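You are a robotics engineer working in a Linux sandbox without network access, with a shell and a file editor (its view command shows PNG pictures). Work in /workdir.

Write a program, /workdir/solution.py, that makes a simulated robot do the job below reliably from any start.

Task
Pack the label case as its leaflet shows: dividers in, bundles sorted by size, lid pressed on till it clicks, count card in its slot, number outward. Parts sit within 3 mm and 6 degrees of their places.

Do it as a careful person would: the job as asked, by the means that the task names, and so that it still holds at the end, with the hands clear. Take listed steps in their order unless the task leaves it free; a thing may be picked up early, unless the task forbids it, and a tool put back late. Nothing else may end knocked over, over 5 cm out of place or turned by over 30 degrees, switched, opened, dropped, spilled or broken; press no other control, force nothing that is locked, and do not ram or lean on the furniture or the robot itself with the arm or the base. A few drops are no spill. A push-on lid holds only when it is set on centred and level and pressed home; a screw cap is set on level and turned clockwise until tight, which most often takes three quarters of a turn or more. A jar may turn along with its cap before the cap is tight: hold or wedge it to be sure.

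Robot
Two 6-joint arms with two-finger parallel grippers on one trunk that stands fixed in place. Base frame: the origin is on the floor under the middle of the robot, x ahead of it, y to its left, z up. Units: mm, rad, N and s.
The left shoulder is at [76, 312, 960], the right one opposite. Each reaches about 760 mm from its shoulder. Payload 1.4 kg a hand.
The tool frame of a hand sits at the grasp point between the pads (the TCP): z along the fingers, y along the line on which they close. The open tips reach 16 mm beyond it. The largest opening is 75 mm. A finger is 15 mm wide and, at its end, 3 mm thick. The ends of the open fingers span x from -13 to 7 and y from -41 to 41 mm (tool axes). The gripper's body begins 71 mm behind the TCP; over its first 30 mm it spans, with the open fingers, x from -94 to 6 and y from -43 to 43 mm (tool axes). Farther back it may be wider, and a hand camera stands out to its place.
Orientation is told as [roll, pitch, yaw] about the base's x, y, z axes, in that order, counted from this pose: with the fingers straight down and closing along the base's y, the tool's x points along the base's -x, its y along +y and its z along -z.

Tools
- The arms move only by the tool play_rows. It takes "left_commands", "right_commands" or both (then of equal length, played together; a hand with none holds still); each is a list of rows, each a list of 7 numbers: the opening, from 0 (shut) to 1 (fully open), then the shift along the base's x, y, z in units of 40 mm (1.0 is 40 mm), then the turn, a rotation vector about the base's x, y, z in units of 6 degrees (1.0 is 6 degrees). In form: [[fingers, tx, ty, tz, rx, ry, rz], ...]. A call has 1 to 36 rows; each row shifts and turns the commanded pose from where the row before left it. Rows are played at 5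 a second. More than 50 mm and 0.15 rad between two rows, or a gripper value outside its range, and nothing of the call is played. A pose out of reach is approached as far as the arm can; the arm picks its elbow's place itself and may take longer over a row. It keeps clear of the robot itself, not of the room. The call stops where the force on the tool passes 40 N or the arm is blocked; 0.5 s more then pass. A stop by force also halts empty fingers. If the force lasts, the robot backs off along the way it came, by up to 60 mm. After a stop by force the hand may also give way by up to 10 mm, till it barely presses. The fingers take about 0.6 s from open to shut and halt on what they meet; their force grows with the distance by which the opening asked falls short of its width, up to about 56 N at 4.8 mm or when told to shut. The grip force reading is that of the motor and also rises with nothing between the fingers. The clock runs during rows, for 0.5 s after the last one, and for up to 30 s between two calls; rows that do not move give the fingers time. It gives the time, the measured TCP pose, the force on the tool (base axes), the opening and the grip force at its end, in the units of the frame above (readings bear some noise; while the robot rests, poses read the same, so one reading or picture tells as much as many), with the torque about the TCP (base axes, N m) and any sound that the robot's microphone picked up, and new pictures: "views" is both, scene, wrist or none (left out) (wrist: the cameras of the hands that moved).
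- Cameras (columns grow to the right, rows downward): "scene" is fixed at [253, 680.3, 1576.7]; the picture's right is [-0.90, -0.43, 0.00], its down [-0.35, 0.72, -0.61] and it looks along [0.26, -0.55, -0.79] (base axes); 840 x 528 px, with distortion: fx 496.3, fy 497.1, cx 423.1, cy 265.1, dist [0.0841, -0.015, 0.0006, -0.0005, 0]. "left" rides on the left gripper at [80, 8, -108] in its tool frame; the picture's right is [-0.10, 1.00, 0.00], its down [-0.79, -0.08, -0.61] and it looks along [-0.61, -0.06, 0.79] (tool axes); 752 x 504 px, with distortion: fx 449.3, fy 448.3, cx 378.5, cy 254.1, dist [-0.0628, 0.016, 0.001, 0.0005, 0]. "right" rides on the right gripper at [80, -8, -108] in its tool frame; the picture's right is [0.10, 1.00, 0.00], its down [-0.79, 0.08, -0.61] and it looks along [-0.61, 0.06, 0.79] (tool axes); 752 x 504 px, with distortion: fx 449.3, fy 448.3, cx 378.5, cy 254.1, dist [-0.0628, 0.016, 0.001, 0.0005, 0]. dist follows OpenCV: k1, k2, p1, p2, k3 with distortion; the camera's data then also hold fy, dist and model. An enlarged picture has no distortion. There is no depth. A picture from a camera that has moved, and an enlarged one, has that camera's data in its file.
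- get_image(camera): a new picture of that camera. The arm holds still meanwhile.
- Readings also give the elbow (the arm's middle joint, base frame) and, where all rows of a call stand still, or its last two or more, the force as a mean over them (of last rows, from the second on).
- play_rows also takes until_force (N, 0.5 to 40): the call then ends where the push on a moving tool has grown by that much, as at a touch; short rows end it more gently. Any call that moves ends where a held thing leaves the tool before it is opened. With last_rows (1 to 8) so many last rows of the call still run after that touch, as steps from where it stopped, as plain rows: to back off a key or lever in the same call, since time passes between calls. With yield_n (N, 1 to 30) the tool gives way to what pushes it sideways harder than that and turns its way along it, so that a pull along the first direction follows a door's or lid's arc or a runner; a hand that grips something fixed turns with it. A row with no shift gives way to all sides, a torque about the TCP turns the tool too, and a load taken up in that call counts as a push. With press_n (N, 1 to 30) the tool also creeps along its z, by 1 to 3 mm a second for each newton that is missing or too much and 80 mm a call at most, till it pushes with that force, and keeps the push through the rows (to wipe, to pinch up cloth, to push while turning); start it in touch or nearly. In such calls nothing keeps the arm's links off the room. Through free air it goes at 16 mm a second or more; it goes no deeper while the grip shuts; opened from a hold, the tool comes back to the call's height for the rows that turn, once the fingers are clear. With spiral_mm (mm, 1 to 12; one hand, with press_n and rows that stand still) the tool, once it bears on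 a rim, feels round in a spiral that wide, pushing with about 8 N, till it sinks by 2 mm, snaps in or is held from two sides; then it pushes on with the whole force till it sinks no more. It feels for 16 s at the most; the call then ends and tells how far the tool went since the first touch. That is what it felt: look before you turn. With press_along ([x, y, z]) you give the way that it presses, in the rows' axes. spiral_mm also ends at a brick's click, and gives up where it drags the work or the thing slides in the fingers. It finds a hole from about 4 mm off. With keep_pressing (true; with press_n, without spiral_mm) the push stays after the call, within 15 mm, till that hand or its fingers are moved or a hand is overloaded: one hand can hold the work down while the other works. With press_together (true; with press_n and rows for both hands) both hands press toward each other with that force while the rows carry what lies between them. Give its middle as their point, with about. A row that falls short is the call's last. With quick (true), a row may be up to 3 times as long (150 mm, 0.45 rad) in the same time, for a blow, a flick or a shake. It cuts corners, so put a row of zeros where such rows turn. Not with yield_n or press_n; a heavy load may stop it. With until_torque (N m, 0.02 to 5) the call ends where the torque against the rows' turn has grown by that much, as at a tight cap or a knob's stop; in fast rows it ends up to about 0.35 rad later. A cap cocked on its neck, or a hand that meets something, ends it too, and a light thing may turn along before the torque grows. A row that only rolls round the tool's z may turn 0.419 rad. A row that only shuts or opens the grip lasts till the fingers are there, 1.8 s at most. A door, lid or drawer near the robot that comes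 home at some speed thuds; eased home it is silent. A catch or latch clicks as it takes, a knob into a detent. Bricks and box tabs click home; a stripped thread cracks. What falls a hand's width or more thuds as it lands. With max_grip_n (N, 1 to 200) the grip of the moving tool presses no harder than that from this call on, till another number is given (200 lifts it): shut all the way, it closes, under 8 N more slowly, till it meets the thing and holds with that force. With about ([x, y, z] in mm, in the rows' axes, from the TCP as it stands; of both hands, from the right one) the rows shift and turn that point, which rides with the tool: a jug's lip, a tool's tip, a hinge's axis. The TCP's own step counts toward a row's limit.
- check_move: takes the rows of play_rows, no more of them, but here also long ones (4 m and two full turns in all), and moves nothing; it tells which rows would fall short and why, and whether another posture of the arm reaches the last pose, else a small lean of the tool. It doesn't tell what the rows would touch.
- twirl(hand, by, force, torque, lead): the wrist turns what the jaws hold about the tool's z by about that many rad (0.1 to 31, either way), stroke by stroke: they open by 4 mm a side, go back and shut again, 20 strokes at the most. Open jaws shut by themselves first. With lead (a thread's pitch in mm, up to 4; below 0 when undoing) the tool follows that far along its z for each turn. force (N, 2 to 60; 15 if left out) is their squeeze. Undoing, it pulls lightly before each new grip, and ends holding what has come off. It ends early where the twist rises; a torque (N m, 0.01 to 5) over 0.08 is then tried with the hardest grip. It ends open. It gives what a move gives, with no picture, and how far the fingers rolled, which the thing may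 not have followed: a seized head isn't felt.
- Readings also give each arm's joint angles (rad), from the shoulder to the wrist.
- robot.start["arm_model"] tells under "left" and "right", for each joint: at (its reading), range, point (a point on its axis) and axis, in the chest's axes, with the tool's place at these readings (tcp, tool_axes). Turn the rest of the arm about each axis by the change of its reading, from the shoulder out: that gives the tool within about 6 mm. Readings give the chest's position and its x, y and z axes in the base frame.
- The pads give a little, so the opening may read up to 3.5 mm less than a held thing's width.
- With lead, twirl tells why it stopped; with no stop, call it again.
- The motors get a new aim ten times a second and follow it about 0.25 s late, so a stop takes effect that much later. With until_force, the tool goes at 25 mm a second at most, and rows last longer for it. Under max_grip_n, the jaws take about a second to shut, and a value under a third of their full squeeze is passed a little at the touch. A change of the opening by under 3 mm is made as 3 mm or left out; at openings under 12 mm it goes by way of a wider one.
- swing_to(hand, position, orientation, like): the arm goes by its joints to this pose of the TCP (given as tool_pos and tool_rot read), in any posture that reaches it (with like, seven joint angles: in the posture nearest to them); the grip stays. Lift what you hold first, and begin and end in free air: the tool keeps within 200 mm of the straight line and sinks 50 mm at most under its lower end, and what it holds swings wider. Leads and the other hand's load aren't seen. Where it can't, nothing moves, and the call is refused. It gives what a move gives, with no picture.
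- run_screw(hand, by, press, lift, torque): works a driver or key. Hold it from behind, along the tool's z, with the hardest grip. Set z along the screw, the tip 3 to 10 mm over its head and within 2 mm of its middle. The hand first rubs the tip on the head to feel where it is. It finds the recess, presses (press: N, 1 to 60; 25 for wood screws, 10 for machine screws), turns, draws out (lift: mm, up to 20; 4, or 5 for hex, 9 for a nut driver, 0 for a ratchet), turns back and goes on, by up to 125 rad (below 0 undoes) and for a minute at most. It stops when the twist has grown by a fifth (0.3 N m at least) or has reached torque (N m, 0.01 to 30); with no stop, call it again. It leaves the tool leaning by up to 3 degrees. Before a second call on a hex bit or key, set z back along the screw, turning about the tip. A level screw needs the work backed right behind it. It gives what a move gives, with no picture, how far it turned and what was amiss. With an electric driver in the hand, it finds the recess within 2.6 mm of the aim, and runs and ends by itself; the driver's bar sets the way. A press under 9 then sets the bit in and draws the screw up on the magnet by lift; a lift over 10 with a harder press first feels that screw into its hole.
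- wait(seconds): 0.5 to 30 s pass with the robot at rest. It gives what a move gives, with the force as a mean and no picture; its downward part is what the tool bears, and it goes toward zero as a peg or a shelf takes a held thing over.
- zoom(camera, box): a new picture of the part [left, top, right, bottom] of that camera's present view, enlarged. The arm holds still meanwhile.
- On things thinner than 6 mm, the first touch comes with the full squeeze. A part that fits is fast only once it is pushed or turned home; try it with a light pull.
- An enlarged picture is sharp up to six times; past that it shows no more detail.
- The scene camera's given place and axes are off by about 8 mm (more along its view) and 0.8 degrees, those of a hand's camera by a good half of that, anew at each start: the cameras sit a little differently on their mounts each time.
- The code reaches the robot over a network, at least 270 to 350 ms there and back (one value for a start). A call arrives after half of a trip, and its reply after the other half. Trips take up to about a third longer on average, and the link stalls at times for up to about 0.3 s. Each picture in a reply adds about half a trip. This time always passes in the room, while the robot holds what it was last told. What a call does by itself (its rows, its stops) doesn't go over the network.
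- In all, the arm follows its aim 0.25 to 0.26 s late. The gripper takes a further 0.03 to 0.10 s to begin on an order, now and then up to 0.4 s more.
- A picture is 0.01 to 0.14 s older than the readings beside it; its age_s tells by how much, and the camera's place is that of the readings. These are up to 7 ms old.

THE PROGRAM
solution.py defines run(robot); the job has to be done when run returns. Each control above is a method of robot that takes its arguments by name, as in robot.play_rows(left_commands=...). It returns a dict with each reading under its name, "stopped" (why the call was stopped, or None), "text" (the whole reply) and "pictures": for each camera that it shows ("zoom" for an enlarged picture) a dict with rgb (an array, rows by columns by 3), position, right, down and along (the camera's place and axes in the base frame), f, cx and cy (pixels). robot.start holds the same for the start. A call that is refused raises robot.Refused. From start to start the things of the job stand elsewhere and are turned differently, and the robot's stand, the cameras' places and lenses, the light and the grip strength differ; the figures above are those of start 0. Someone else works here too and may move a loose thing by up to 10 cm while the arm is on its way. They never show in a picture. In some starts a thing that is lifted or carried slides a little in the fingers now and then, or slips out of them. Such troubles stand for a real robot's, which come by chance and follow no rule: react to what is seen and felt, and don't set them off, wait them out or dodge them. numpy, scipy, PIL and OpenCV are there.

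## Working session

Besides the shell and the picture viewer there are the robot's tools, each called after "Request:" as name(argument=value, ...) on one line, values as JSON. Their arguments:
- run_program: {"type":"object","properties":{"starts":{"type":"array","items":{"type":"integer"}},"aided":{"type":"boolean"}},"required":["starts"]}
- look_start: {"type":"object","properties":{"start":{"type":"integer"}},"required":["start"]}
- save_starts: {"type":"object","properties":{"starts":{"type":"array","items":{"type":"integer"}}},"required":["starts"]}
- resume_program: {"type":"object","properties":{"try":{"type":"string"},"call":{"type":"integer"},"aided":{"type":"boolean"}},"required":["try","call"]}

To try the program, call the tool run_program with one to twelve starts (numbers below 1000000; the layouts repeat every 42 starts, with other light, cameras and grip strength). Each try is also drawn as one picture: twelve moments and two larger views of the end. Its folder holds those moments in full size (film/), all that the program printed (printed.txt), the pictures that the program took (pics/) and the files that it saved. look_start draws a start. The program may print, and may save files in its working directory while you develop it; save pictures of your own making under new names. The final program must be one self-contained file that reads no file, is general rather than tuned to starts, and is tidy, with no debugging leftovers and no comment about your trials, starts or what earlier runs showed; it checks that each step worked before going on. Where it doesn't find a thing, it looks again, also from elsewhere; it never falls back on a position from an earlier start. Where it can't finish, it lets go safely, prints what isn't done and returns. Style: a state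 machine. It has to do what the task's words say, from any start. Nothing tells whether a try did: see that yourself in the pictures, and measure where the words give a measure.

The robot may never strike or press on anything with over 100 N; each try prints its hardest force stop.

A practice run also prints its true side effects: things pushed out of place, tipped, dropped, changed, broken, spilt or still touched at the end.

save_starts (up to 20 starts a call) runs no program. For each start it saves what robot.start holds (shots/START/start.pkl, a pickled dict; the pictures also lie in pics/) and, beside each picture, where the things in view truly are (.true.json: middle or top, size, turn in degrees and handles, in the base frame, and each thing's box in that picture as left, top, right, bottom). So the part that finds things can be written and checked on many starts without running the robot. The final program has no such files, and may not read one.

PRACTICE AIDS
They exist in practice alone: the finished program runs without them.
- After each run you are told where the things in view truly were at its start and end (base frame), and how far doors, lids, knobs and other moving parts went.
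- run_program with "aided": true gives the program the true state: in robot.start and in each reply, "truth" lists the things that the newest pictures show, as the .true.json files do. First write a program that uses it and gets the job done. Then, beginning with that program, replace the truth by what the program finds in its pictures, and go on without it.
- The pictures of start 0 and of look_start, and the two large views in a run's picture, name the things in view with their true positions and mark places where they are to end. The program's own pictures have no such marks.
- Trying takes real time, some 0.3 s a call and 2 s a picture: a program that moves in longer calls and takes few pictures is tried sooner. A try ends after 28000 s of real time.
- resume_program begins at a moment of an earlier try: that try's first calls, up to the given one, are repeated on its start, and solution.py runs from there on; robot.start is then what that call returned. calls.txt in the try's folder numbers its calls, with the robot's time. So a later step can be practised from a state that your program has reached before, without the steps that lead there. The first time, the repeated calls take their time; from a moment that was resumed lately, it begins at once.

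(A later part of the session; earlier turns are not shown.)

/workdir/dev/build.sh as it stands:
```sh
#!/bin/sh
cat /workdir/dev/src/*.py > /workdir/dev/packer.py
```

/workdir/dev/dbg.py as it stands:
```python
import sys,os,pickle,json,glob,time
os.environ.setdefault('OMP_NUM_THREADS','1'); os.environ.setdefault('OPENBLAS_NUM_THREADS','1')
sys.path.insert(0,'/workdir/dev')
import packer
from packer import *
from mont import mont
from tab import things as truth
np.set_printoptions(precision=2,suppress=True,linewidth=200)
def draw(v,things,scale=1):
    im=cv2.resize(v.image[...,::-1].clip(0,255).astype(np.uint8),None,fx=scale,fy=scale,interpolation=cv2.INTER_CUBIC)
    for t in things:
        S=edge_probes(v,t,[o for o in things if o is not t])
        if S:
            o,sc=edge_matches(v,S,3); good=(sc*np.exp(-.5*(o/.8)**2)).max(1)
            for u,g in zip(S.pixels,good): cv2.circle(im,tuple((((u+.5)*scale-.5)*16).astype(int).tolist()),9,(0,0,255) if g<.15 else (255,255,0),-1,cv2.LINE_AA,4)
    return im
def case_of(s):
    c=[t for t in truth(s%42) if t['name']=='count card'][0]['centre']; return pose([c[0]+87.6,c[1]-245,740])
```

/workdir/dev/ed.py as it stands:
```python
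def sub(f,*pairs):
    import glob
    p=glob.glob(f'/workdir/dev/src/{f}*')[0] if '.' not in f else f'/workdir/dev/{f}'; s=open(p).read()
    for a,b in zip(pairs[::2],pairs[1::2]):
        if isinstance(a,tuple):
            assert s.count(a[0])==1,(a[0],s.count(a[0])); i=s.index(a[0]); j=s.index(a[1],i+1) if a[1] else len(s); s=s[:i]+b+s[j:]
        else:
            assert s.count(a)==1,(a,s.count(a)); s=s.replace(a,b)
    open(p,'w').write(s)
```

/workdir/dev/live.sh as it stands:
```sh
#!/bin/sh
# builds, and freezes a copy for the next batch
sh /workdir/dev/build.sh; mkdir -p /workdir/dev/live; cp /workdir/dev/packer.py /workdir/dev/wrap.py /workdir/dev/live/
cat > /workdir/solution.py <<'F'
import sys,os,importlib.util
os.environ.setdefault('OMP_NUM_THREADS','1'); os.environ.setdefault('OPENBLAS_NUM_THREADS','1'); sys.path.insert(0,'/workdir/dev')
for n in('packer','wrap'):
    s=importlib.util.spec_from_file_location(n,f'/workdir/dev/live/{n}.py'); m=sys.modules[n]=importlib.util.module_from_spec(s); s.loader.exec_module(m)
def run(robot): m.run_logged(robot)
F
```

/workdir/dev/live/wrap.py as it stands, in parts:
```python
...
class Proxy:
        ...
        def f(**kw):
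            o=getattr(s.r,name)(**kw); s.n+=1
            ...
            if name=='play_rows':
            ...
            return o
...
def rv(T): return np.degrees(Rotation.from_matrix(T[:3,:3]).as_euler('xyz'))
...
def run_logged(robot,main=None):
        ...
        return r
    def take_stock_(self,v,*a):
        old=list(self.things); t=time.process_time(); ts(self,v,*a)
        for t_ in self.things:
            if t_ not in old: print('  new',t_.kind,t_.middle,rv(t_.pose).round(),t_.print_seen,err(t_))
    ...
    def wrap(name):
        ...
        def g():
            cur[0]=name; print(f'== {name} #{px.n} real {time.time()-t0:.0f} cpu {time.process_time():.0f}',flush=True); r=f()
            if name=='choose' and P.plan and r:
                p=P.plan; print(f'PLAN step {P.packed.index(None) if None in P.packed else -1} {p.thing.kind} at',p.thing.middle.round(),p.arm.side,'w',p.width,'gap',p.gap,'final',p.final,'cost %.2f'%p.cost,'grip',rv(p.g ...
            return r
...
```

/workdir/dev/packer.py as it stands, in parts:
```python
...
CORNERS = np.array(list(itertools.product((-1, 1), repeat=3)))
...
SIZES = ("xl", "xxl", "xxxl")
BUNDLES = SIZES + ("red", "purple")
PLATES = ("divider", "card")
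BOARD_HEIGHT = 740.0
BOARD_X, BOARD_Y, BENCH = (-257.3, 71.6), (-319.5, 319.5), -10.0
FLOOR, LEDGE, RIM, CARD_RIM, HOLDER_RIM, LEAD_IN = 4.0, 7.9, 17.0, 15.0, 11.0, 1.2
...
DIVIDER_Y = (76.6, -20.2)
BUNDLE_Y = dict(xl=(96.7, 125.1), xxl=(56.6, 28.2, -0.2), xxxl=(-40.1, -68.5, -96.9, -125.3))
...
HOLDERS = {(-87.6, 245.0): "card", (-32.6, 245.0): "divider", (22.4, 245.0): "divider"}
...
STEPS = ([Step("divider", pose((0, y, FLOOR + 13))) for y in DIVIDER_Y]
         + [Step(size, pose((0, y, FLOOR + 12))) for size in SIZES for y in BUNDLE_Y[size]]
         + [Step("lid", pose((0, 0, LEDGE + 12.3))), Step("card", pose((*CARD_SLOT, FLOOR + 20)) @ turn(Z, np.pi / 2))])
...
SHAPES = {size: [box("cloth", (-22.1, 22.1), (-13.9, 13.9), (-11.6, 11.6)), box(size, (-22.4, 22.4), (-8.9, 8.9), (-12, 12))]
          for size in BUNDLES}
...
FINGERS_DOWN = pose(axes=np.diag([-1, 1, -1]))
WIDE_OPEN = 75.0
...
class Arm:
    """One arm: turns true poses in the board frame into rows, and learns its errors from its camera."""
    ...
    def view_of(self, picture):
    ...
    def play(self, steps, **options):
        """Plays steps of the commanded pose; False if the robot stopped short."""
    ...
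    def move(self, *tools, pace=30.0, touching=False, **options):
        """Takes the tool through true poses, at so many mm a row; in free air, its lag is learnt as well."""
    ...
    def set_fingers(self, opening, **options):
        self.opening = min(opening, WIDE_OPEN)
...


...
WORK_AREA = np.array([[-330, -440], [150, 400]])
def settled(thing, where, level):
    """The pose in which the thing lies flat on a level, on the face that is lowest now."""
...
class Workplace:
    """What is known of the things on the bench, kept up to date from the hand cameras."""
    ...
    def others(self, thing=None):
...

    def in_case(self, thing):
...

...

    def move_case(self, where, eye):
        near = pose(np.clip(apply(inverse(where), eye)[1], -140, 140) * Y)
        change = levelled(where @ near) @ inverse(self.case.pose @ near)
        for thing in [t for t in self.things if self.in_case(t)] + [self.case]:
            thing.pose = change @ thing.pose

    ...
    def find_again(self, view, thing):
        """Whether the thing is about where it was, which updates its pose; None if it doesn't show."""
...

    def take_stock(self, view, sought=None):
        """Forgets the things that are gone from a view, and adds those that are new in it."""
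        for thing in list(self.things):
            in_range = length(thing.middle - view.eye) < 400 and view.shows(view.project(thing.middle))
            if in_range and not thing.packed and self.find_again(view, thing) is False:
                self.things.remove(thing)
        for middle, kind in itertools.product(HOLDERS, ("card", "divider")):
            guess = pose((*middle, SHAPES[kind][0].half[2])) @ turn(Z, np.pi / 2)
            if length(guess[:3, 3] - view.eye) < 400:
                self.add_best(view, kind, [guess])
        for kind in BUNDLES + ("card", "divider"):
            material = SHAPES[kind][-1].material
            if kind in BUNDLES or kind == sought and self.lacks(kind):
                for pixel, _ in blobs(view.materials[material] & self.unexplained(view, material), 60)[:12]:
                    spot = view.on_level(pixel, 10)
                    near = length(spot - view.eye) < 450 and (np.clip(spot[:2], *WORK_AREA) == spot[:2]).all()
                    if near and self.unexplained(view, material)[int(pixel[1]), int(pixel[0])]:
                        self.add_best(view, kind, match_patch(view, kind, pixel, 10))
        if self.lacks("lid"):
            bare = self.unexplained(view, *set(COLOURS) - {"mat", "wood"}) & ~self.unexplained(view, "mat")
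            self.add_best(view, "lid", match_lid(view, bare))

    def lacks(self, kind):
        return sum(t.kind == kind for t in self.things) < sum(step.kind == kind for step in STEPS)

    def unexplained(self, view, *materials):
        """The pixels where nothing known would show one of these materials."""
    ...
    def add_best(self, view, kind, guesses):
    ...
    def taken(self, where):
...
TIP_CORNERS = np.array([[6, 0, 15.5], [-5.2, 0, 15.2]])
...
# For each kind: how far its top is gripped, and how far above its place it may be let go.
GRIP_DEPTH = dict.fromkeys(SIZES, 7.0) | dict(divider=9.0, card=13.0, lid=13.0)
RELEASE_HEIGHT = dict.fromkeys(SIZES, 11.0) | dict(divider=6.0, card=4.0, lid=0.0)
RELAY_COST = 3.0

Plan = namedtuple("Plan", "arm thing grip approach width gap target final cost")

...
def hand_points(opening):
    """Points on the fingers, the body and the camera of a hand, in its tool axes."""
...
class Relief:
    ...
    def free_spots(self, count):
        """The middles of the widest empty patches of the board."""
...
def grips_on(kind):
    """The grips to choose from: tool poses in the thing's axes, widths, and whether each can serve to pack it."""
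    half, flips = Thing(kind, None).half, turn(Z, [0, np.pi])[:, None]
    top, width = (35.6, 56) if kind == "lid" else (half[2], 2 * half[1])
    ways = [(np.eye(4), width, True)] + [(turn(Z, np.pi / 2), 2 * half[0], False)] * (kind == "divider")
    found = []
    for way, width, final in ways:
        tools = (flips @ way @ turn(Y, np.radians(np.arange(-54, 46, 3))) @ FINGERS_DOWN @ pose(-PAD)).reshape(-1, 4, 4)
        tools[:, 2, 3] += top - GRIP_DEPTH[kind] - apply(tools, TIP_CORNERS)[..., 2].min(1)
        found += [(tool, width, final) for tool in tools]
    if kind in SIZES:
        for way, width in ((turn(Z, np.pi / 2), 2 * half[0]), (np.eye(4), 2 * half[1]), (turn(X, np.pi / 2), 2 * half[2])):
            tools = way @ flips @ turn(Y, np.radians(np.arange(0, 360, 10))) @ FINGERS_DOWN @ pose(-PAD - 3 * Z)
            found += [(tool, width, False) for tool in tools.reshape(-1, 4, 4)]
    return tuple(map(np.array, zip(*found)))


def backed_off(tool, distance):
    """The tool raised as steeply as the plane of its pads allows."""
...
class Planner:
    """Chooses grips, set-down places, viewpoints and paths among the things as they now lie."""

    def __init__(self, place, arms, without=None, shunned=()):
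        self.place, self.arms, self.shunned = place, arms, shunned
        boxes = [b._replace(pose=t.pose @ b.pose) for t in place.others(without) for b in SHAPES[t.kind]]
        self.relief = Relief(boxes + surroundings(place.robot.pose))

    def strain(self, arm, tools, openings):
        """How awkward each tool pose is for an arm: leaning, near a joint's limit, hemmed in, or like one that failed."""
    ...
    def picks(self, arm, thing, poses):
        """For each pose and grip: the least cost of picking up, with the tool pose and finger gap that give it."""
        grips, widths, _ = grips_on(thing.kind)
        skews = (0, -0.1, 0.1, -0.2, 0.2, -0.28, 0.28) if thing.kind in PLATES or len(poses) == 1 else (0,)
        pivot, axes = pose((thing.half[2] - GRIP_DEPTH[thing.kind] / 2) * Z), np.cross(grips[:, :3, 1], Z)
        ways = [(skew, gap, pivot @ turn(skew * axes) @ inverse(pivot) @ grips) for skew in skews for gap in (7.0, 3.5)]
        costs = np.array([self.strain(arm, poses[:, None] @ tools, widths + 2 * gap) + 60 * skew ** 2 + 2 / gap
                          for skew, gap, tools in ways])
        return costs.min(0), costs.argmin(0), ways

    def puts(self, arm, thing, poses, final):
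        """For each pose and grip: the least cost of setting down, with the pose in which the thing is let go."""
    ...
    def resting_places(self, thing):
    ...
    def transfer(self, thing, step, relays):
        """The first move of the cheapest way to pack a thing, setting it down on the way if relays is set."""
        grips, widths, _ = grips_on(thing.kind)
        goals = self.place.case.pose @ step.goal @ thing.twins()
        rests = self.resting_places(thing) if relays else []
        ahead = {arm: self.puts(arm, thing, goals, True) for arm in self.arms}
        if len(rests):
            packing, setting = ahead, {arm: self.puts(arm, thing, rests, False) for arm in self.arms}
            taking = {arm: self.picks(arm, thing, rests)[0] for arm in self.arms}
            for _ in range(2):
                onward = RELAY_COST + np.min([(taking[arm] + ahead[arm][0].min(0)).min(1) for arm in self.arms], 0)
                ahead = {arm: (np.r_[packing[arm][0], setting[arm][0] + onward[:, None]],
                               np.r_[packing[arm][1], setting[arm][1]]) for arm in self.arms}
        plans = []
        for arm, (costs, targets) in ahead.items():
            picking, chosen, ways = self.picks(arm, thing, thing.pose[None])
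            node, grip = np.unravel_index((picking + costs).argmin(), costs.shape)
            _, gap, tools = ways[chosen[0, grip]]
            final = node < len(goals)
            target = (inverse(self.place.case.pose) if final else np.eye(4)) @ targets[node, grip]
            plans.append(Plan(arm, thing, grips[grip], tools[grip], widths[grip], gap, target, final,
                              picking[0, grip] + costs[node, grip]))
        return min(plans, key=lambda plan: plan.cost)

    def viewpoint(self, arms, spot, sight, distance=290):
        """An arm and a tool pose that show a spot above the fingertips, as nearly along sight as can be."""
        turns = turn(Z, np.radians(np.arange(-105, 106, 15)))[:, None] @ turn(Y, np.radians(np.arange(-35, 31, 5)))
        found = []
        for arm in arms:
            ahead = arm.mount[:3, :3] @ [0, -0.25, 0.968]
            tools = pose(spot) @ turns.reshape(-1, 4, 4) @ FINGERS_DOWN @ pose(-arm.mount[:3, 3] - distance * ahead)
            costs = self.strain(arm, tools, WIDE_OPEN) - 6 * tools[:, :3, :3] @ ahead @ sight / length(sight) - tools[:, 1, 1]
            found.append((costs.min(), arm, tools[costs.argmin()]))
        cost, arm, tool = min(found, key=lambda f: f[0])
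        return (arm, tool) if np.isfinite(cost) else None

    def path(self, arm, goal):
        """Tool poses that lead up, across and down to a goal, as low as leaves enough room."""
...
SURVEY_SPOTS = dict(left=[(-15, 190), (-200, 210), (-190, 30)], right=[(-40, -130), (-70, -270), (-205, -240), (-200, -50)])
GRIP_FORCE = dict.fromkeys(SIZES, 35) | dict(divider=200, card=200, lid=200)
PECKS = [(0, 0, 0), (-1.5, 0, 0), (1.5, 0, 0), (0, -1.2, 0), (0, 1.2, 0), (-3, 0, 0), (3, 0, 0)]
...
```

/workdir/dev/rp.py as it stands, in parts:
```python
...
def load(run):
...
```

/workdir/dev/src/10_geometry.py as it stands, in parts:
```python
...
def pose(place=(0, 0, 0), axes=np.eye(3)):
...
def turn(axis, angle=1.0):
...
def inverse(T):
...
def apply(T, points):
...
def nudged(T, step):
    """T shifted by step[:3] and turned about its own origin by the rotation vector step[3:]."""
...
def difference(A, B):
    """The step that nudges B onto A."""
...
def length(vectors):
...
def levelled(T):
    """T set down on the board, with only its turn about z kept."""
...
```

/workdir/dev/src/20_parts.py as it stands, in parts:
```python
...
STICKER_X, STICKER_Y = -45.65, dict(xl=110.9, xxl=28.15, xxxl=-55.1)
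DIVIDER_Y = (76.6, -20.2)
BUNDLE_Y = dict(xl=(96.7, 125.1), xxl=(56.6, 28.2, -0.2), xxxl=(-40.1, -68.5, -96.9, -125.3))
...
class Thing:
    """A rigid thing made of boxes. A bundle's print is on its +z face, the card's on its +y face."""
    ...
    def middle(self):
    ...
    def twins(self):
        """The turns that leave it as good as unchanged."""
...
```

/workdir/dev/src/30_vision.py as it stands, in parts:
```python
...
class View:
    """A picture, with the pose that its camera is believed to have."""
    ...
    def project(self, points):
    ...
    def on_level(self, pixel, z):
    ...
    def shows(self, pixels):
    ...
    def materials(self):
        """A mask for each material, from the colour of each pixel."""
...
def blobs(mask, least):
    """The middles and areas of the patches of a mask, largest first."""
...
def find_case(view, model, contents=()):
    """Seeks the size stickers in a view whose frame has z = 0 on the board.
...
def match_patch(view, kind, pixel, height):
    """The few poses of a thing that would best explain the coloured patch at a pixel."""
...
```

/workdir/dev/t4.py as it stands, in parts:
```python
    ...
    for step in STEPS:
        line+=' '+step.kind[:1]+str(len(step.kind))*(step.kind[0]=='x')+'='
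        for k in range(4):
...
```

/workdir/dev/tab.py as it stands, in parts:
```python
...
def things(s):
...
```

View /workdir/pics/m1.png

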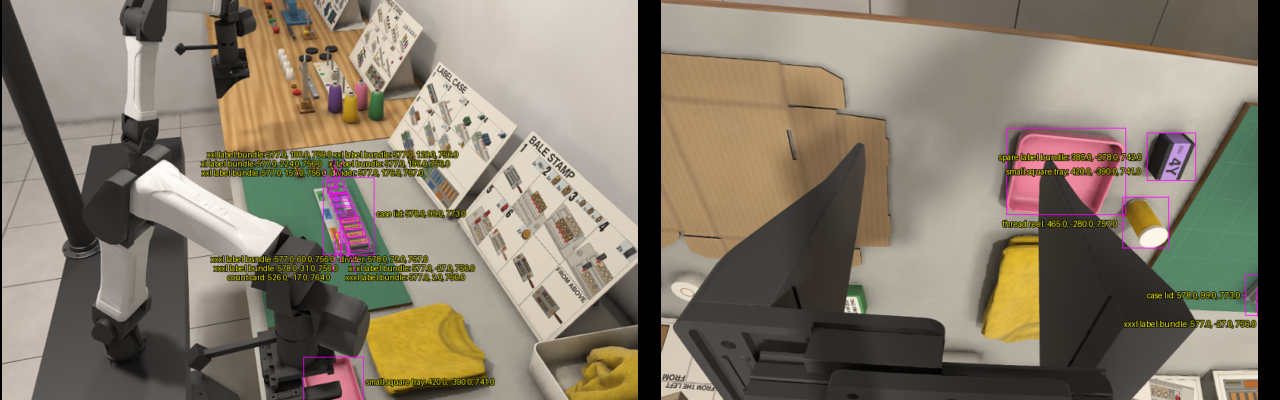

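```bash
cd /workdir/dev; cat > /tmp/e.py <<'E'
from ed import sub
sub('50',('    def take_stock','        for middle, kind in itertools.product(HOLDERS'),'''    def take_stock(self, view, sought=None):
        """Forgets the things that are gone from a view, and adds those that are new in it."""
        for thing in list(self.things):
            in_range = length(thing.middle - view.eye) < 400 and view.shows(view.project(thing.middle))
            if in_range and not thing.packed and self.find_again(view, thing) is False:
                self.things.remove(thing)
''',
('        for kind in BUNDLES + ("card", "divider"):','        if self.lacks("lid")'),'''        self.add_patches(view, BUNDLES + (sought,) * (sought in PLATES and self.lacks(sought)))
''',
'''    def lacks(self, kind):''','''    def add_patches(self, view, kinds=BUNDLES):
        """Adds the things that show as patches of their colour where none is known; returns them."""
        known = len(self.things)
        for kind in kinds:
            material = SHAPES[kind][-1].material
            for pixel, _ in blobs(view.materials[material] & self.unexplained(view, material), 60)[:12]:
                spot = view.on_level(pixel, 10)
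                near = length(spot - view.eye) < 450 and (np.clip(spot[:2], *WORK_AREA) == spot[:2]).all()
                if near and self.unexplained(view, material)[int(pixel[1]), int(pixel[0])]:
                    self.add_best(view, kind, match_patch(view, kind, pixel, 10))
        return self.things[known:]

    def lacks(self, kind):''',
'def move_case(self, where, eye):','def move_case(self, where, eye):\n        """Moves the case with its contents, keeping the part of it that is near the eye as it was seen."""')
sub('60','dict(divider=9.0, card=13.0, lid=13.0)','dict(divider=9.0, card=13.0, lid=13.0, case=7.0)',
'RELAY_COST = 3.0\n','''# Where things with a handle are taken: the middle of its top, and its width.
HANDLES = dict(lid=((0, 0, 35.6), 56.0), case=((0, 141.8, RIM), 3.25))
RELAY_COST, FAIR_COST, EASY_REACH = 3.0, 5.5, 620.0
''',
'target final cost','target deed cost',
'''    top, width = (35.6, 56) if kind == "lid" else (half[2], 2 * half[1])
''','''    top, width = HANDLES.get(kind, (half * Z, 2 * half[1]))
''',
'''        tools[:, 2, 3] += top - GRIP_DEPTH[kind] - apply(tools, TIP_CORNERS)[..., 2].min(1)
        found += [(tool, width, final) for tool in tools]''','''        tools[:, 2, 3] -= GRIP_DEPTH[kind] + apply(tools, TIP_CORNERS)[..., 2].min(1)
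        found += [(tool, width, final) for tool in pose(top) @ tools]''',
'''without=None, shunned=()):
        self.place, self.arms, self.shunned = place, arms, shunned
        boxes = [b._replace(pose=t.pose @ b.pose) for t in place.others(without) for b in SHAPES[t.kind]]''',
'''without=(), shunned=()):
        self.place, self.arms, self.shunned = place, arms, shunned
        boxes = [b._replace(pose=t.pose @ b.pose) for t in place.others() if t not in without for b in SHAPES[t.kind]]''',
'''        skews = (0, -0.1, 0.1, -0.2, 0.2, -0.28, 0.28) if thing.kind in PLATES or len(poses) == 1 else (0,)
''','''        may_tip = thing.kind in PLATES or thing.kind in SIZES and len(poses) == 1
        skews = (0, -0.1, 0.1, -0.2, 0.2, -0.28, 0.28) if may_tip else (0,)
''',
'''gap, target, final,
                              picking''','''gap, target, "pack" if final else "relay",
                              picking''',
'''    def viewpoint(''','''    def slide(self, thing, body, poses, costs):
        """The cheapest plan for sliding a body to one of several poses, by a thing that is part of it."""
        outline, steps = body.outline() * (1, 1, 0) + (14 - body.middle[2]) * Z, difference(poses, body.pose)
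        for share in (0.25, 0.5, 0.75, 1):
            costs = np.where(self.relief.room(nudged(body.pose, share * steps), outline) >= 4, costs, np.inf)
        grips, widths, _ = grips_on(thing.kind)
        targets, plans = poses @ inverse(body.pose) @ thing.pose, []
        for arm in self.arms:
            picking, chosen, ways = self.picks(arm, thing, thing.pose[None])
            total = picking + self.strain(arm, targets[:, None] @ grips, widths + 14) + costs[:, None]
            node, grip = np.unravel_index(total.argmin(), total.shape)
            plans.append(Plan(arm, thing, grips[grip], grips[grip], widths[grip], ways[chosen[0, grip]][1], targets[node],
                              "slide", total[node, grip]))
        return min(plans, key=lambda plan: plan.cost)

    def stretch(self, cases):
        """How far beyond its easy reach the arm beside the holders would find the farther divider's place."""
        return np.maximum(length((apply(cases, DIVIDER_Y[1] * Y) - self.arms[0].stand[:3, 3])[..., :2]) - EASY_REACH, 0)

    def lid_aside(self, lid):
        """A plan for making way for the case, with the lid's handle out of the line of sight to the dividers."""
        poses = pose([(x, y, 0) for x in range(-40, 1, 4) for y in range(-90, 1, 10)]) @ lid.pose
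        return self.slide(lid, lid, poses, poses[:, 0, 3] / 5 + np.abs(poses[:, 1, 3] + 30) / 20)

    def case_nearer(self):
        poses = pose([(x, y, 0) for x in range(-80, 1, 4) for y in range(0, 61, 10)])
        return self.slide(self.place.case, self.place.case, poses, self.stretch(pose(25 * X) @ poses) / 5 + length(poses[:, :2, 3]) / 50)

    def case_for_card(self, lid, card):
        """A plan for leaving the closed case close to its own place, turned so that the card's slot is easy to reach."""
        spots = [(x, y, 0) for x, y in itertools.product(range(-33, 34, 11), repeat=2) if np.hypot(x, y) < 35]
        turns = np.radians(np.arange(-18, 19, 6))
        poses = (pose(spots)[:, None] @ turn(Z, turns)).reshape(-1, 4, 4)
        costs = np.min([(self.picks(arm, card, card.pose[None])[0] + self.puts(arm, card, poses @ STEPS[-1].goal, True)[0]).min(1)
                        for arm in self.arms], 0)
        return self.slide(lid, self.place.case, poses, np.minimum(costs, 20) + length(poses[:, :2, 3]) / 150 + np.abs(poses[:, 0, 1]))

    def viewpoint(''')
sub('70',('GRIP_FORCE = ',None),'''GRIP_FORCE = dict.fromkeys(SIZES, 35) | dict(divider=200, card=200, lid=200, case=200)
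LIGHT_GRIP, PRESS_FORCE = 12, 26
PECKS = [(0, 0, 0), (-1.5, 0, 0), (1.5, 0, 0), (0, -1.2, 0), (0, 1.2, 0), (-3, 0, 0), (3, 0, 0)]
TRIES_PER_STEP = 14


class Unfinished(Exception):
    """The job can't be carried on."""


class Slipped(Exception):
    """What the hand held has left it."""


class Blocked(Exception):
    """The arm was stopped on its way, or the case is not where it should be."""


class Packer:
    """Each state is a method that returns the next state."""

    def __init__(self, robot):
        self.robot, self.place = robot, Workplace()
        self.arms = [Arm(robot, "left"), Arm(robot, "right")]
        self.arm = self.step = self.plan = self.lost_at = self.taken_from = None
        self.packed, self.tries, self.pecks = [None] * len(STEPS), [0] * len(STEPS), 0
        self.unsurveyed = [(arm, spot) for arm in self.arms[::-1] for spot in SURVEY_SPOTS[arm.side]]
        self.chores = {0: [self.make_way, self.fetch_case], len(STEPS) - 2: [self.inspect],
                       len(STEPS) - 1: [self.present_slot], len(STEPS): [self.inspect]}
        self.parked, self.shunned = set(), []

    def run(self):
        state = self.locate
        try:
            while state:
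                try:
                    state = state()
                except Slipped:
                    state = self.recover
                except Blocked:
                    state = self.retry if self.place.held else self.back_away
        except (Unfinished, self.robot.Refused) as trouble:
            print("Stopped:", trouble)
        self.finish()

    # States.

    def locate(self):
        views = {arm: arm.view_of(self.robot.start["pictures"][arm.side]) for arm in self.arms}
        for view in [View(self.robot.start["pictures"]["scene"]), *views.values()]:
            view.pose = pose(-BOARD_HEIGHT * Z) @ view.pose
            found = find_case(view, "station")
            if found:
                for arm in self.arms:
                    arm.stand = inverse(pose(BOARD_HEIGHT * Z) @ found[0]) @ arm.foot
                self.place.robot.pose = self.arms[0].robot_frame
                return self.survey
        raise Unfinished("the case is not to be seen")

    def survey(self):
        arm, spot = self.unsurveyed.pop(0)
        self.take_stock(spot, [arm])
        return self.choose

    def choose(self):
        """Plans the next move towards the first step that isn't done, after any chore that comes before it."""
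        index = (self.packed + [None]).index(None)
        if self.unsurveyed:
            return self.survey
        if self.chores.get(index):
            return self.chores[index].pop(0)
        if index == len(STEPS):
            return None
        self.step, self.tries[index] = STEPS[index], self.tries[index] + 1
        if self.tries[index] > TRIES_PER_STEP:
            raise Unfinished(f"too many tries at the {self.step.kind}")
        loose = self.loose(self.step.kind)
        loose = [t for t in loose if self.place.in_case(t)] or loose
        for relays in (False, True):
            plans = [self.planner(t).transfer(t, self.step, relays) for t in loose]
            self.plan = min(plans, key=lambda plan: plan.cost, default=None)
            if self.plan and self.plan.cost < (np.inf if relays else FAIR_COST):
                return self.read_print
        return self.search

    def make_way(self):
        lid = next(iter(self.loose("lid")), None)
        planner = self.planner(lid)
        return self.undertake(planner.lid_aside(lid)) if lid and planner.stretch(self.place.case.pose) > 25 else self.choose

    def fetch_case(self):
        planner = self.planner(self.place.case)
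        return self.undertake(planner.case_nearer()) if planner.stretch(self.place.case.pose) > 5 else self.choose

    def present_slot(self):
        place, card = self.place, next(iter(self.loose("card")), None)
        if not card or length(place.case.middle) < 30 and self.planner(card).transfer(card, STEPS[-1], False).cost < 3.5:
            return self.choose
        return self.undertake(self.planner(place.case, card, *self.packed).case_for_card(self.packed[-2], card))

    def search(self):
        spots, kind = sum(SURVEY_SPOTS.values(), []), STEPS[self.packed.index(None)].kind
        if self.lost_at is not None:
            kind, spot = self.lost_at
            spots = [spot] + sorted(spots, key=lambda other: length(other - spot))
        self.lost_at, slant = None, 0.4 * Y * (sum(self.tries) % 3 - 1)
        for spot in spots:
            self.take_stock(spot, self.arms, OVERVIEW + slant, kind)
            if not self.place.lacks(kind):
                break
        return self.choose

    def read_print(self):
        """A bundle that lies on its side is looked at aslant, to tell which way to roll it."""
        thing = self.plan.thing
        if thing.kind not in SIZES or thing.print_seen or abs(thing.pose[2, 2]) > 0.75:
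            return self.approach
        for side in (1, -1):
            if not thing.print_seen and self.face(thing.middle, self.arms, side * thing.pose[:3, 2] - Z, 230):
                self.place.find_again(self.observe(), thing)
        thing.print_seen = True
        return self.choose

    def approach(self):
        plan, thing, place = self.plan, self.plan.thing, self.place
        planned = thing.pose
        self.travel(plan.arm, backed_off(planned @ plan.approach, 30), plan.width + 2 * plan.gap)
        view = self.observe()
        if thing is not place.case and not thing.packed and place.find_again(view, thing) is False:
            return self.miss(thing, thing.middle)
        change = difference(thing.pose, planned)
        unchanged = length(change[:3]) < 6 and length(change[3:]) < 0.15 and not place.add_patches(view)
        return self.grasp if unchanged else self.choose

    def grasp(self):
        plan, thing, arm, place = self.plan, self.plan.thing, self.arm, self.place
        tool = thing.pose @ plan.approach
        if not (self.reach(backed_off(tool, 22), 2.5) and self.reach(tool, 1.5, until_force=15)):
            self.shunned.append(tool)
            return self.back_away
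        by_edges = thing.kind in PLATES and plan.width > 10
        askew = length(difference(plan.grip, plan.approach)[3:]) > 0.15
        arm.set_fingers(0, max_grip_n=LIGHT_GRIP if by_edges or askew else GRIP_FORCE[thing.kind])
        if not max(plan.width - 4, 0.5) < arm.width < plan.width + 2.5 + 2 * askew:
            arm.set_fingers(max(arm.width, plan.width) + 2 * plan.gap)
            self.shunned.append(tool)
            return self.back_away
        if plan.deed == "slide":
            return self.slide
        off = difference(inverse(arm.tool) @ thing.pose, inverse(plan.approach)) * (1, 0, 1, 0, 1, 0)
        place.held, place.as_gripped, self.taken_from = thing, nudged(inverse(plan.grip), off), thing.pose
        place.in_hand, self.pecks = place.as_gripped, 0
        arm.move(backed_off(arm.tool, 18), pace=4 if askew else 6)
        if askew and not by_edges:
            arm.set_fingers(0, max_grip_n=GRIP_FORCE[thing.kind])
        return self.carry

    def slide(self):
        arm, thing, place = self.arm, self.plan.thing, self.place
        start = arm.tool
        self.reach(self.plan.target @ inverse(thing.pose) @ start, 2.5)
        change = levelled(arm.tool @ inverse(start))
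        self.let_go()
        if thing is place.case or thing.packed:
            place.move_case(change @ place.case.pose, start[:3, 3])
        else:
            thing.pose = change @ thing.pose
        self.take_stock(thing.middle[:2], [arm])
        return self.choose

    def carry(self):
        place, plan = self.place, self.plan
        self.check_held()
        self.travel(self.arm, self.aim(32 * Z))
        view = self.observe()
        if plan.deed == "pack":
            return self.insert
        crowded = plan.deed == "relay" and any(length(t.middle - plan.target[:3, 3]) < 60 for t in place.add_patches(view))
        return self.put_back if crowded else self.set_down

    def set_down(self):
        if self.place.held.kind not in PLATES:
            self.steer(6 * Z, 4.0)
            self.lower(0 * Z)
        elif not (self.steer((HOLDER_RIM + 4) * Z, 0.8) and self.lower(2 * Z) < 3):
            return self.retry
        return self.release

    def insert(self):
        kind, lean = self.step.kind, (self.plan.target @ self.plan.grip)[:3, 2] * (1, 1, 0)
        peck = self.step.goal[:3, :3] @ PECKS[self.pecks % len(PECKS)] - lean
        if kind in SIZES:
            aside = np.sign(np.diff(BUNDLE_Y[kind])[0]) * 2.0 * Y
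            stages = [(30 * Z + aside, 1.3), (21 * Z + aside, 3.0), (17 * Z + peck, 0.9)]
        else:
            stages = dict(divider=[(17 * Z + peck, 0.9)], card=[(15 * Z + peck, 0.8)], lid=[(28 * Z, 2.0), (15 * Z + peck, 1.0)])[kind]
        for offset, tolerance in stages:
            self.steer(offset, tolerance)
        height = self.release_height()
        if height + self.lower(height * Z + peck) > max(height + 1.5, HOME_FROM[kind]):
            return self.retry
        return self.press if kind == "lid" else self.release

    def retry(self):
        self.pecks += 1
        if self.pecks > len(PECKS) and self.plan.deed == "put back":
            return self.release
        self.arm.move(pose(15 * Z) @ self.arm.tool, pace=6)
        if self.pecks > len(PECKS):
            return self.put_back
        if self.plan.deed == "pack" and not self.place.case_seen and self.face(self.place.case.middle, [self.arm]):
            self.observe()
        return self.carry

    def put_back(self):
        self.shunned.append(self.aim(0 * Z))
        self.plan, self.pecks = self.plan._replace(deed="put back", target=self.taken_from), 0
        return self.carry

    def press(self):
        self.arm.play(np.zeros((15, 6)), press_n=PRESS_FORCE, press_along=[0, 0, -1])
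        clicked = "snap" in self.arm.reply.get("heard", "")
        self.arm.command = self.arm.reading
        self.arm.play(np.zeros((2, 6)))
        return self.release if clicked else self.retry

    def release(self):
        thing = self.place.held
        self.let_go()
        thing.pose = self.place.case.pose @ self.step.goal if self.plan.deed == "pack" else settled(thing, thing.pose, 0)
        return self.verify

    def verify(self):
        thing, step = self.plan.thing, self.step if self.plan.deed == "pack" else None
        if self.examine(thing, step, None if thing.kind in PLATES else self.observe()) is False:
            return self.miss(thing, thing.middle)
        if step and self.seated(thing, step):
            thing.packed, self.packed[self.packed.index(None)] = True, thing
        return self.choose

    def inspect(self):
        """Looks over all that is packed and uncovered; what has come out of place is to be done again."""
        if self.face(self.place.case.middle, self.arms):
            view, covered = self.observe(), len(STEPS) - 2 if self.packed[-2] else 0
            for index, thing in list(enumerate(self.packed))[covered:]:
                if thing and (self.examine(thing, STEPS[index], view) is False or not self.seated(thing, STEPS[index])):
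                    thing.packed, self.packed[index] = False, None
        return self.choose

    def back_away(self):
        self.arm.move(backed_off(self.arm.tool, 30), pace=8)
        return self.choose

    def recover(self):
        thing, self.place.held = self.place.held, None
        self.arm.move(backed_off(self.arm.tool, 30), pace=8)
        return self.miss(thing, self.arm.tool[:3, 3])

    def finish(self):
        if self.place.held:
            self.arm.move(pose(-self.arm.tool[2, 3] * Z) @ self.arm.tool, pace=5, until_force=12)
            self.let_go()
        for arm in self.arms:
            self.park(arm)
        left = [step.kind for step, thing in zip(STEPS, self.packed) if thing is None]
        print("Not done: " + ", ".join(left) if left else "The case is packed.")

    # Actions that the states share.

    def planner(self, *without):
        return Planner(self.place, self.arms, (self.place.held, *without), self.shunned)

    def loose(self, kind):
        return [t for t in self.place.things if t.kind == kind and not t.packed]

    def undertake(self, plan):
        self.plan = plan
        return self.approach if np.isfinite(plan.cost) else self.choose

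    def miss(self, thing, near):
        self.place.things.remove(thing)
        self.lost_at = thing.kind, near[:2]
        return self.search

    def observe(self):
        self.check_held()
        return self.place.observe(self.arm)

    def check_held(self):
        if self.place.held and self.arm.width < max(self.plan.width - 5, 0.4):
            raise Slipped

    def park(self, arm):
        if arm not in self.parked:
            aside = arm.robot_frame @ pose((290, 520 * arm.outward, 960)) @ FINGERS_DOWN
            arm.opening = WIDE_OPEN
            arm.move(*self.planner().path(arm, aside), pace=48)
            self.parked.add(arm)

    def travel(self, arm, tool, opening=WIDE_OPEN):
        for other in self.arms:
            if other is not arm:
                self.park(other)
        self.arm, arm.opening = arm, 0 if self.place.held else min(opening, WIDE_OPEN)
        self.parked.discard(arm)
        if not arm.move(*self.planner().path(arm, tool), pace=32 if self.place.held else 48):
            self.check_held()
            raise Blocked

    def face(self, spot, arms, sight=OVERVIEW, distance=290):
        """Takes a hand camera to where it shows a spot; whether there is such a place."""
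        found = self.planner().viewpoint(arms, spot, sight, distance)
        if found:
            self.travel(*found)
        return bool(found)

    def take_stock(self, spot, arms, sight=OVERVIEW, sought=None):
        if self.face((*spot, 10), arms, sight):
            self.place.take_stock(self.observe(), sought)

    def examine(self, thing, step, view):
        """Finds a thing again in a view, and from closer ones until it shows, seated if a step is given."""
        found = view and self.place.find_again(view, thing)
        across = thing.pose[:3, 1] * np.sign(thing.pose[:3, 1] @ (X - self.arm.outward * Y))
        for sight in (across - Z, X - Z, OVERVIEW):
            if found and (not step or self.seated(thing, step)):
                break
            if self.face(thing.middle, [self.arm], sight, 210):
                found = self.place.find_again(self.observe(), thing)
        return found

    def reach(self, tool, tolerance, **options):
        """Moves the tool to a pose, by its readings; whether it got there."""
        for _ in range(4):
            if length(difference(tool, self.arm.tool)[:3]) < tolerance:
                return True
            if not self.arm.move(tool, pace=6, **options):
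                return False
        return length(difference(tool, self.arm.tool)[:3]) < 2 * tolerance

    def let_go(self):
        self.arm.set_fingers(max(self.plan.width + 5, 13))
        self.place.held = None
        self.arm.move(backed_off(self.arm.tool, 15), pace=6)
        self.arm.move(backed_off(self.arm.tool, 35), pace=18)

    def target(self):
        return self.place.case.pose @ self.plan.target if self.plan.deed == "pack" else self.plan.target

    def aim(self, offset):
        """The tool pose that has the held thing at its target plus an offset."""
        return pose(self.place.case.pose[:3, :3] @ offset) @ self.target() @ inverse(self.place.in_hand)

    def steer(self, offset, tolerance):
        """Brings the held thing to its target plus an offset, by sight; whether it got there."""
        held = self.place.held
        corners = CORNERS[CORNERS[:, 2] < 0] * held.half
        for _ in range(5):
            astray = length((self.aim(offset) - self.arm.tool)[:2, 3]) > 20
            if astray or self.plan.deed == "pack" and not self.place.case_seen:
                raise Blocked
            self.arm.move(self.aim(offset), pace=4)
            self.observe()
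            miss = apply(held.pose, corners) - apply(self.aim(offset) @ self.place.in_hand, corners)
            if np.abs(miss[:, :2]).max() < tolerance and abs(miss[:, 2].mean()) < 2.5:
                return True
        return False

    def lower(self, offset):
        """Lowers the held thing in short steps towards its target plus an offset; returns how far above that it stops."""
        arm, goal = self.arm, self.aim(offset)
        for _ in range(12):
            above, lag = arm.tool[2, 3] - goal[2, 3], arm.lag[2]
            if above < 0.7 or lag > 4:
                break
            arm.move(pose((above - lag - np.clip(above, 1, 3)) * Z) @ goal, touching=True)
            self.check_held()
        self.observe()
        return above

    def release_height(self):
        """The least height above its place at which the fingers can open without touching anything."""
        heights = np.linspace(0, RELEASE_HEIGHT[self.step.kind], 12)[2:]
        tools = pose(heights[:, None] * Z) @ self.aim(0 * Z)
        room = self.planner().relief.room(tools, hand_points(max(self.plan.width + 5, 13)))
        return min(heights[room >= 2], default=heights[-1])

    def seated(self, thing, step):
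        misses = difference(thing.pose, self.place.case.pose @ step.goal @ thing.twins())
        return length(misses[0, :3]) < 3.2 and length(misses[:, 3:]).min() < 0.11


def run(robot):
    Packer(robot).run()
''','TRIES_PER_STEP = 14','''# From this height above its place, a thing is past all that it could land on.
HOME_FROM = dict.fromkeys(SIZES, 9.0) | dict(divider=7.5, card=5.0, lid=4.0)
OVERVIEW = 0.25 * X - Z
TRIES_PER_STEP = 14''')
sub('wrap.py',"if name=='choose' and P.plan and r:","if r and r.__name__=='approach':","'final',p.final","p.deed")
sub('t4.py',("        line+=' '+step.kind",None),'''        def do(p,lab):
            global line
            if not np.isfinite(p.cost): line+=f' [{lab} FAIL]'; return
            line+=f' [{lab} {p.arm.side[0].upper()}{np.degrees(np.arccos(min(1,-(p.target@p.grip)[2,2]))):.0f} {p.target[0,3]:.0f},{p.target[1,3]:.0f},{(rv(p.target)[2]+90)%180-90:.0f}]'
            if p.thing is w.case or p.thing.packed: w.move_case(p.target@inverse(p.thing.pose)@w.case.pose,Z)
            else: p.thing.pose=p.target
        lid=[t for t in w.things if t.kind=='lid'][0]; card=[t for t in w.things if t.kind=='card'][0]
        if step is STEPS[0]:
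            P=Planner(w,arms,[lid])
            if P.stretch(w.case.pose)>25: do(P.lid_aside(lid),'lid')
            P=Planner(w,arms,[w.case])
            if P.stretch(w.case.pose)>5: do(P.case_nearer(),'case')
        if step is STEPS[-1] and not(length(w.case.middle)<30 and Planner(w,arms,[card]).transfer(card,step,False).cost<3.5):
            do(Planner(w,arms,[w.case,card]+[t for t in w.things if t.packed]).case_for_card(lid,card),'turn')
        line+=' '+step.kind[:1]+str(len(step.kind))*(step.kind[0]=='x')+'='
        for k in range(4):
            loose=[t for t in w.things if t.kind==step.kind and not t.packed]; goal=w.case.pose@step.goal
            if not loose: line+='none'; w.things.append(Thing(step.kind,goal)); w.things[-1].packed=True; break
            for relays in(False,True):
                p=min((Planner(w,arms,[t]).transfer(t,step,relays) for t in loose),key=lambda p:p.cost)
                if p.cost<5.5: break
            sk=np.degrees(length(difference(p.grip,p.approach)[3:])); tip=np.degrees(length(difference(p.target,settled(p.thing,p.target,0))[3:]))
            line+=(f'{p.arm.side[0].upper()}{np.degrees(np.arccos(min(1,-(p.target@p.grip)[2,2]))):.0f}'+'e'*int(step.kind=='divider' and p.width>9)+(f's{sk:.0f}' if sk>1 else '')+(f't{tip:.0f}' if tip>1 else '')) if np.isfinite(p.cost) else '#FAIL#'
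            if p.deed=='pack' or not np.isfinite(p.cost): p.thing.pose=goal; p.thing.packed=True; break
            p.thing.pose=settled(p.thing,p.target,0)
    print(line,f'{time.time()-t0:.0f}s',flush=True)
''')
E
python3 -c "exec(open('/tmp/e.py').read())"; cd ..; sh dev/build.sh; cat > dev/t4.sh <<'E'
#!/bin/sh
cd /workdir; echo "$@" | xargs -n 1 -P 2 python3 dev/t4.py
E
sh dev/t4.sh 0 2 3 5 12 25 34 19 11 32
```

```text
0 535,0: [lid L18 -152,-30,0] [case L30 -52,20,0] d=L21s6 d=L27s16t4 x2=L21 x2=L51 x3=L24 x3=L36 x3=R36s6 x4=R30 x4=R27 x4=R24 x4=R36 l=L30 [turn L33 -33,11,-12] c=L30t4 7s
2 535,-100: [lid R6 -144,-10,0] [case L39 -56,60,0] d=L27s6 d=#FAIL# x2=L24 x2=R48 x3=L30 x3=R30 x3=R10R27 x4=R21 x4=R21 x4=R18 x4=R30s6 l=R27 [turn R27 -22,-11,0] c=R51s6 13s
3 535,50: [case L27 -32,10,0] d=L21s6 d=L27eL30s6 x2=L21 x2=L42s6 x3=L24 x3=L39 x3=R48 x4=L36 x4=R36 x4=R33 x4=R30 l=L30 [turn L30 -33,11,-6] c=L27 7s
5 585,100: [lid L15 -160,-30,0] [case L36 -56,20,0] d=L24s16 d=L39eL30s16 x2=L24 x2=L45 x3=L27 x3=L27 x3=R33L51 x4=L33 x4=L36 x4=L39 x4=R42 l=L30 [turn L36 -33,11,-18] c=L14s6t8 15s
25 535,-50: [lid R12 -144,-30,0] [case L33 -56,60,0] d=L21s6 d=L30s16t4 x2=L21 x2=R46t14L18 x3=L24 x3=R39 x3=R33 x4=R27 x4=R24 x4=R21 x4=R18 l=L30 [turn R36 -11,0,0] c=R54s16 15s
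12 585,50: [lid L18 -160,-33,2] [case L36 -72,30,0] d=L24s16 d=L39eL30s16 x2=L21 x2=L36 x3=L24 x3=L20L26t14L27 x3=R33R54 x4=L33 x4=L39 x4=R36 x4=R33 l=L30 [turn L42 -22,22,0] c=L4s6t4L54s11t8 38s
19 485,-100: [lid R0 -160,-30,0] [case L27 -56,40,0] d=L18 d=L30s6t4 x2=L18 x2=R33 x3=R21 x3=R18 x3=R27s6 x4=R9 x4=R6 x4=R6 x4=R9 l=R15 [turn R21 -11,0,0] c=R36s6 11s
34 535,100: d=L27s6 d=L33s16 x2=L27 x2=L24 x3=L27 x3=L0L30 x3=R33L33 x4=L36 x4=L39 x4=R45 x4=L48 l=L33 c=L24t4 27s
32 535,-100: [lid R6 -160,-18,0] [case L39 -76,60,0] d=L24s6 d=L31s16t8 x2=L21 x2=R42 x3=R30 x3=R27 x3=R21 x4=R18 x4=R15 x4=R15 x4=R12 l=R24 [turn R27 -22,-11,0] c=R51s6 10s
11 485,0: d=L24 d=L36s11 x2=L21 x2=R0R46t14L21 x3=L27 x3=R39 x3=R33 x4=R27 x4=R24 x4=R21 x4=R30s6 l=L33 [turn L36 -22,22,-18] c=L21 25s
```

```bash
cd /workdir/dev; cat > /tmp/e.py <<'E'
from ed import sub
sub('20','DIVIDER_Y = (76.6, -20.2)','DIVIDER_Y = (-20.2, 76.6)')
sub('60','DIVIDER_Y[1] * Y','DIVIDER_Y[0] * Y',
('        """A plan for leaving the closed case','        poses = (pose(spots)'),'''        """A plan for putting the closed case where the card's slot is easy to reach."""
        spots = list(itertools.product(range(-120, 1, 30), range(-30, 121, 30), [0]))
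        turns = np.radians([-20, -10, 0, 10])
''',
'''    def viewpoint(''','''    def case_home(self, lid):
        poses = pose(np.arange(-30, 1, 10)[:, None] * X)
        return self.slide(lid, self.place.case, poses, length(poses[:, :2, 3]) / 40)

    def viewpoint(''','/ 150 + np.abs','/ 300 + np.abs')
sub('70','len(STEPS): [self.inspect]','len(STEPS): [self.return_case, self.inspect]',
'if not card or length(place.case.middle) < 30 and self','if not card or self',
'''    def search(self):''','''    def return_case(self):
        away = difference(self.place.case.pose, pose())
        if length(away[:3]) < 35 and length(away[3:]) < 0.25:
            return self.choose
        return self.undertake(self.planner(self.place.case, *self.packed).case_home(self.packed[-2]))

    def search(self):''')
sub('t4.py',"not(length(w.case.middle)<30 and Planner","not(Planner","    print(line,f'{time","    if length(w.case.middle)>35: do(Planner(w,arms,[w.case]+[t for t in w.things if t.packed]).case_home(lid),'home')\n    print(line,f'{time")
E
python3 -c "exec(open('/tmp/e.py').read())"; cd ..; sh dev/build.sh; sh dev/t4.sh 0 2 30 35 5 12 25 34 19 11
```

```text
0 535,0: [lid L18 -152,-30,0] [case L30 -52,20,0] d=L27s6t4 d=L21s16 x2=L21 x2=L51 x3=L24 x3=L36 x3=R36s6 x4=R30 x4=R27 x4=R24 x4=R36 l=L30 [turn L30 -120,60,0] c=L18 [home L45 0,0,0] 7s
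30 535,-100: [lid R6 -152,-10,0] [case L39 -68,60,0] d=L31s6t8 d=L24s16 x2=L21 x2=R45 x3=L27 x3=R27 x3=R27s6 x4=R21 x4=R18 x4=R15 x4=R12 l=R24 [turn R24 -90,30,-20] c=L27t4 [home R33 0,-0,0] 7s
2 535,-100: [lid R6 -144,-10,0] [case L39 -56,60,0] d=#FAIL# d=L27s6 x2=L24 x2=R48 x3=L30 x3=R30 x3=R10R27 x4=R21 x4=R21 x4=R18 x4=R30s6 l=R27 [turn R27 -90,30,-20] c=L27t4 [home R33 0,-0,0] 15s
35 535,-100: [lid R6 -152,0,0] [case L39 -68,60,0] d=L31s6t8 d=L24s16 x2=L21 x2=R45 x3=L27 x3=R27 x3=R24 x4=R21 x4=R18 x4=R15 x4=R10R12 l=R24 [turn R24 -90,30,-20] c=L27t4 [home R33 0,-0,0] 16s
5 585,100: [lid L15 -160,-30,0] [case L36 -56,20,0] d=L30s16 d=L39eL24s16 x2=L24 x2=L45 x3=L27 x3=L27 x3=R33L51 x4=L33 x4=L36 x4=L39 x4=R42 l=L30 [turn L30 -120,60,0] c=L15s6 [home L45 0,0,0] 16s
25 535,-50: [lid R12 -144,-30,0] [case L33 -56,60,0] d=L30s6t4 d=L21s16 x2=L21 x2=R46t14L18 x3=L24 x3=R39 x3=R33 x4=R27 x4=R24 x4=R21 x4=R18 l=L30 [turn L33 -90,30,-20] c=L24 [home R39 0,-0,0] 14s
34 535,100: d=L33s6 d=L27s16 x2=L27 x2=L24 x3=L27 x3=L0L30 x3=R33L33 x4=L36 x4=L39 x4=R45 x4=L48 l=L33 c=L24t4 30s
12 585,50: [lid L18 -160,-33,2] [case L36 -72,30,0] d=L30s16 d=L39eL24s16 x2=L21 x2=L36 x3=L24 x3=L20L26t14L27 x3=R33R54 x4=L33 x4=L39 x4=R36 x4=R33 l=L30 [turn L30 -120,30,-20] c=L0s6 [home L51 0,0,0] 47s
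19 485,-100: [lid R0 -160,-30,0] [case L27 -56,40,0] d=L30t4 d=L21s6 x2=L18 x2=R33 x3=R21 x3=R18 x3=R27s6 x4=R9 x4=R6 x4=R6 x4=R9 l=R15 c=R36s6 [home R24 0,0,0] 5s
11 485,0: d=L36 d=L24s6 x2=L21 x2=R0R46t14L21 x3=L27 x3=R39 x3=R33 x4=R27 x4=R24 x4=R21 x4=R30s6 l=L33 [turn L36 -120,60,0] c=L9 [home L36 0,0,0] 19s
```

```bash
cd /workdir/dev; cat > /tmp/e.py <<'E'
from ed import sub
sub('60',('    def resting_places','    def transfer'),'''    def resting_places(self, thing):
        """The poses in which a thing could be set down on its way: plates in an empty holder or slot, bundles on the board."""
        if thing.kind in PLATES:
            stands = [pose((*middle, thing.half[2])) @ turn(Z, np.pi / 2) for middle, kind in HOLDERS.items()
                      if thing.kind in (kind, "card")]
            stands += [self.place.case.pose @ STEPS[1].goal] * (thing.kind == "divider")
            return np.array([stand @ turned for stand in stands if not self.place.taken(stand) for turned in turn(Z, [0, np.pi])])
        upright = thing.pose[2, 2] > 0.75
        spots = list(self.relief.free_spots(12 if upright else 6)) * (thing.kind != "lid")
        turns = turn(Z, np.radians(np.arange(0, 360, 20)))[:, None] @ turn(X, [0] if upright else [0, np.pi / 2, -np.pi / 2])
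        return np.array([pose((*spot, thing.reach(turned))) @ turned for spot in spots for turned in turns.reshape(-1, 4, 4)])

''','outline) >= 4','outline) >= 2','range(-40, 1, 4)','range(-39, 1, 3)','range(-80, 1, 4)','range(-81, 1, 3)')
sub('70','(HOLDER_RIM + 4) * Z','16 * Z',
'''        thing.pose = self.place.case.pose @ self.step.goal if self.plan.deed == "pack" else settled(thing, thing.pose, 0)
''','''        if self.plan.deed == "pack":
            thing.pose = self.place.case.pose @ self.step.goal
        else:
            thing.pose = settled(thing, thing.pose, self.place.level_under(thing))
''')
sub('50','''        thing, (x, y, _) = Thing(kind, guess), guess[:3, 3]
        if self.in_case(thing):
            level, shift, angle = LEDGE if kind == "lid" else FLOOR, (0.8, 2, 2), 0.06
        else:
            level = 0 if BOARD_X[0] < x < BOARD_X[1] and abs(y) < BOARD_Y[1] else BENCH
            shift, angle = (6, 6, 3), 0.03 if kind == "lid" else 0.15
''','''        thing = Thing(kind, guess)
        shift, angle = ((0.8, 2, 2), 0.06) if self.in_case(thing) else ((6, 6, 3), 0.03 if kind == "lid" else 0.15)
''','settled(thing, where, level)\n            change','settled(thing, where, self.level_under(thing))\n            change',
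'''    def observe(''','''    def level_under(self, thing):
        if self.in_case(thing):
            return LEDGE if thing.kind == "lid" else FLOOR
        return 0 if BOARD_X[0] < thing.middle[0] < BOARD_X[1] and abs(thing.middle[1]) < BOARD_Y[1] else BENCH

    def observe(''')
E
python3 -c "exec(open('/tmp/e.py').read())"; cd ..; sh dev/live.sh; sh dev/t4.sh 2 30 & cat > dev/f2.py <<'E'
from dbg import *
bad=[]
for d in sorted(glob.glob('shots/*'),key=lambda d:int(d[6:])):
    s=int(d[6:]); st=pickle.load(open(d+'/start.pkl','rb')); v=View(st['pictures']['scene']); v.pose=pose(-740*Z)@v.pose; f=find_case(v,'station')
    if not f or length(f[0][:2,3]-case_of(s)[:2,3])>45 or abs(f[0][0,1])>.1: bad.append((s,f and (f[0][:2,3]-case_of(s)[:2,3],f[0][0,1])))
print(len(glob.glob('shots/*')),bad)
E
python3 dev/f2.py; wait
```

```text
30 535,-100: [lid R6 -155,-10,0] [case L39 -75,60,0] d=L24s6R33 d=L33eL24 x2=L21 x2=R45 x3=L27 x3=R27 x3=R27s6 x4=R18 x4=R15 x4=R15 x4=R12 l=R24 [turn R30 -120,120,-20] c=#FAIL# [home R33 0,0,0] 13s
44 [(6, None), (8, None), (9, None), (17, (array([25.01, 39.43]), np.float64(-0.005865034261757521))), (22, None), (23, None), (31, None), (39, None)]
2 535,-100: [lid R6 -146,-10,0] [case L42 -66,60,0] d=L24s6R36 d=L24s16 x2=L24 x2=R45 x3=L27 x3=R27 x3=R10R24 x4=R21 x4=R18 x4=R15 x4=R30s6 l=R24 [turn R30 -120,120,-20] c=#FAIL# [home R33 0,0,0] 19s
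```

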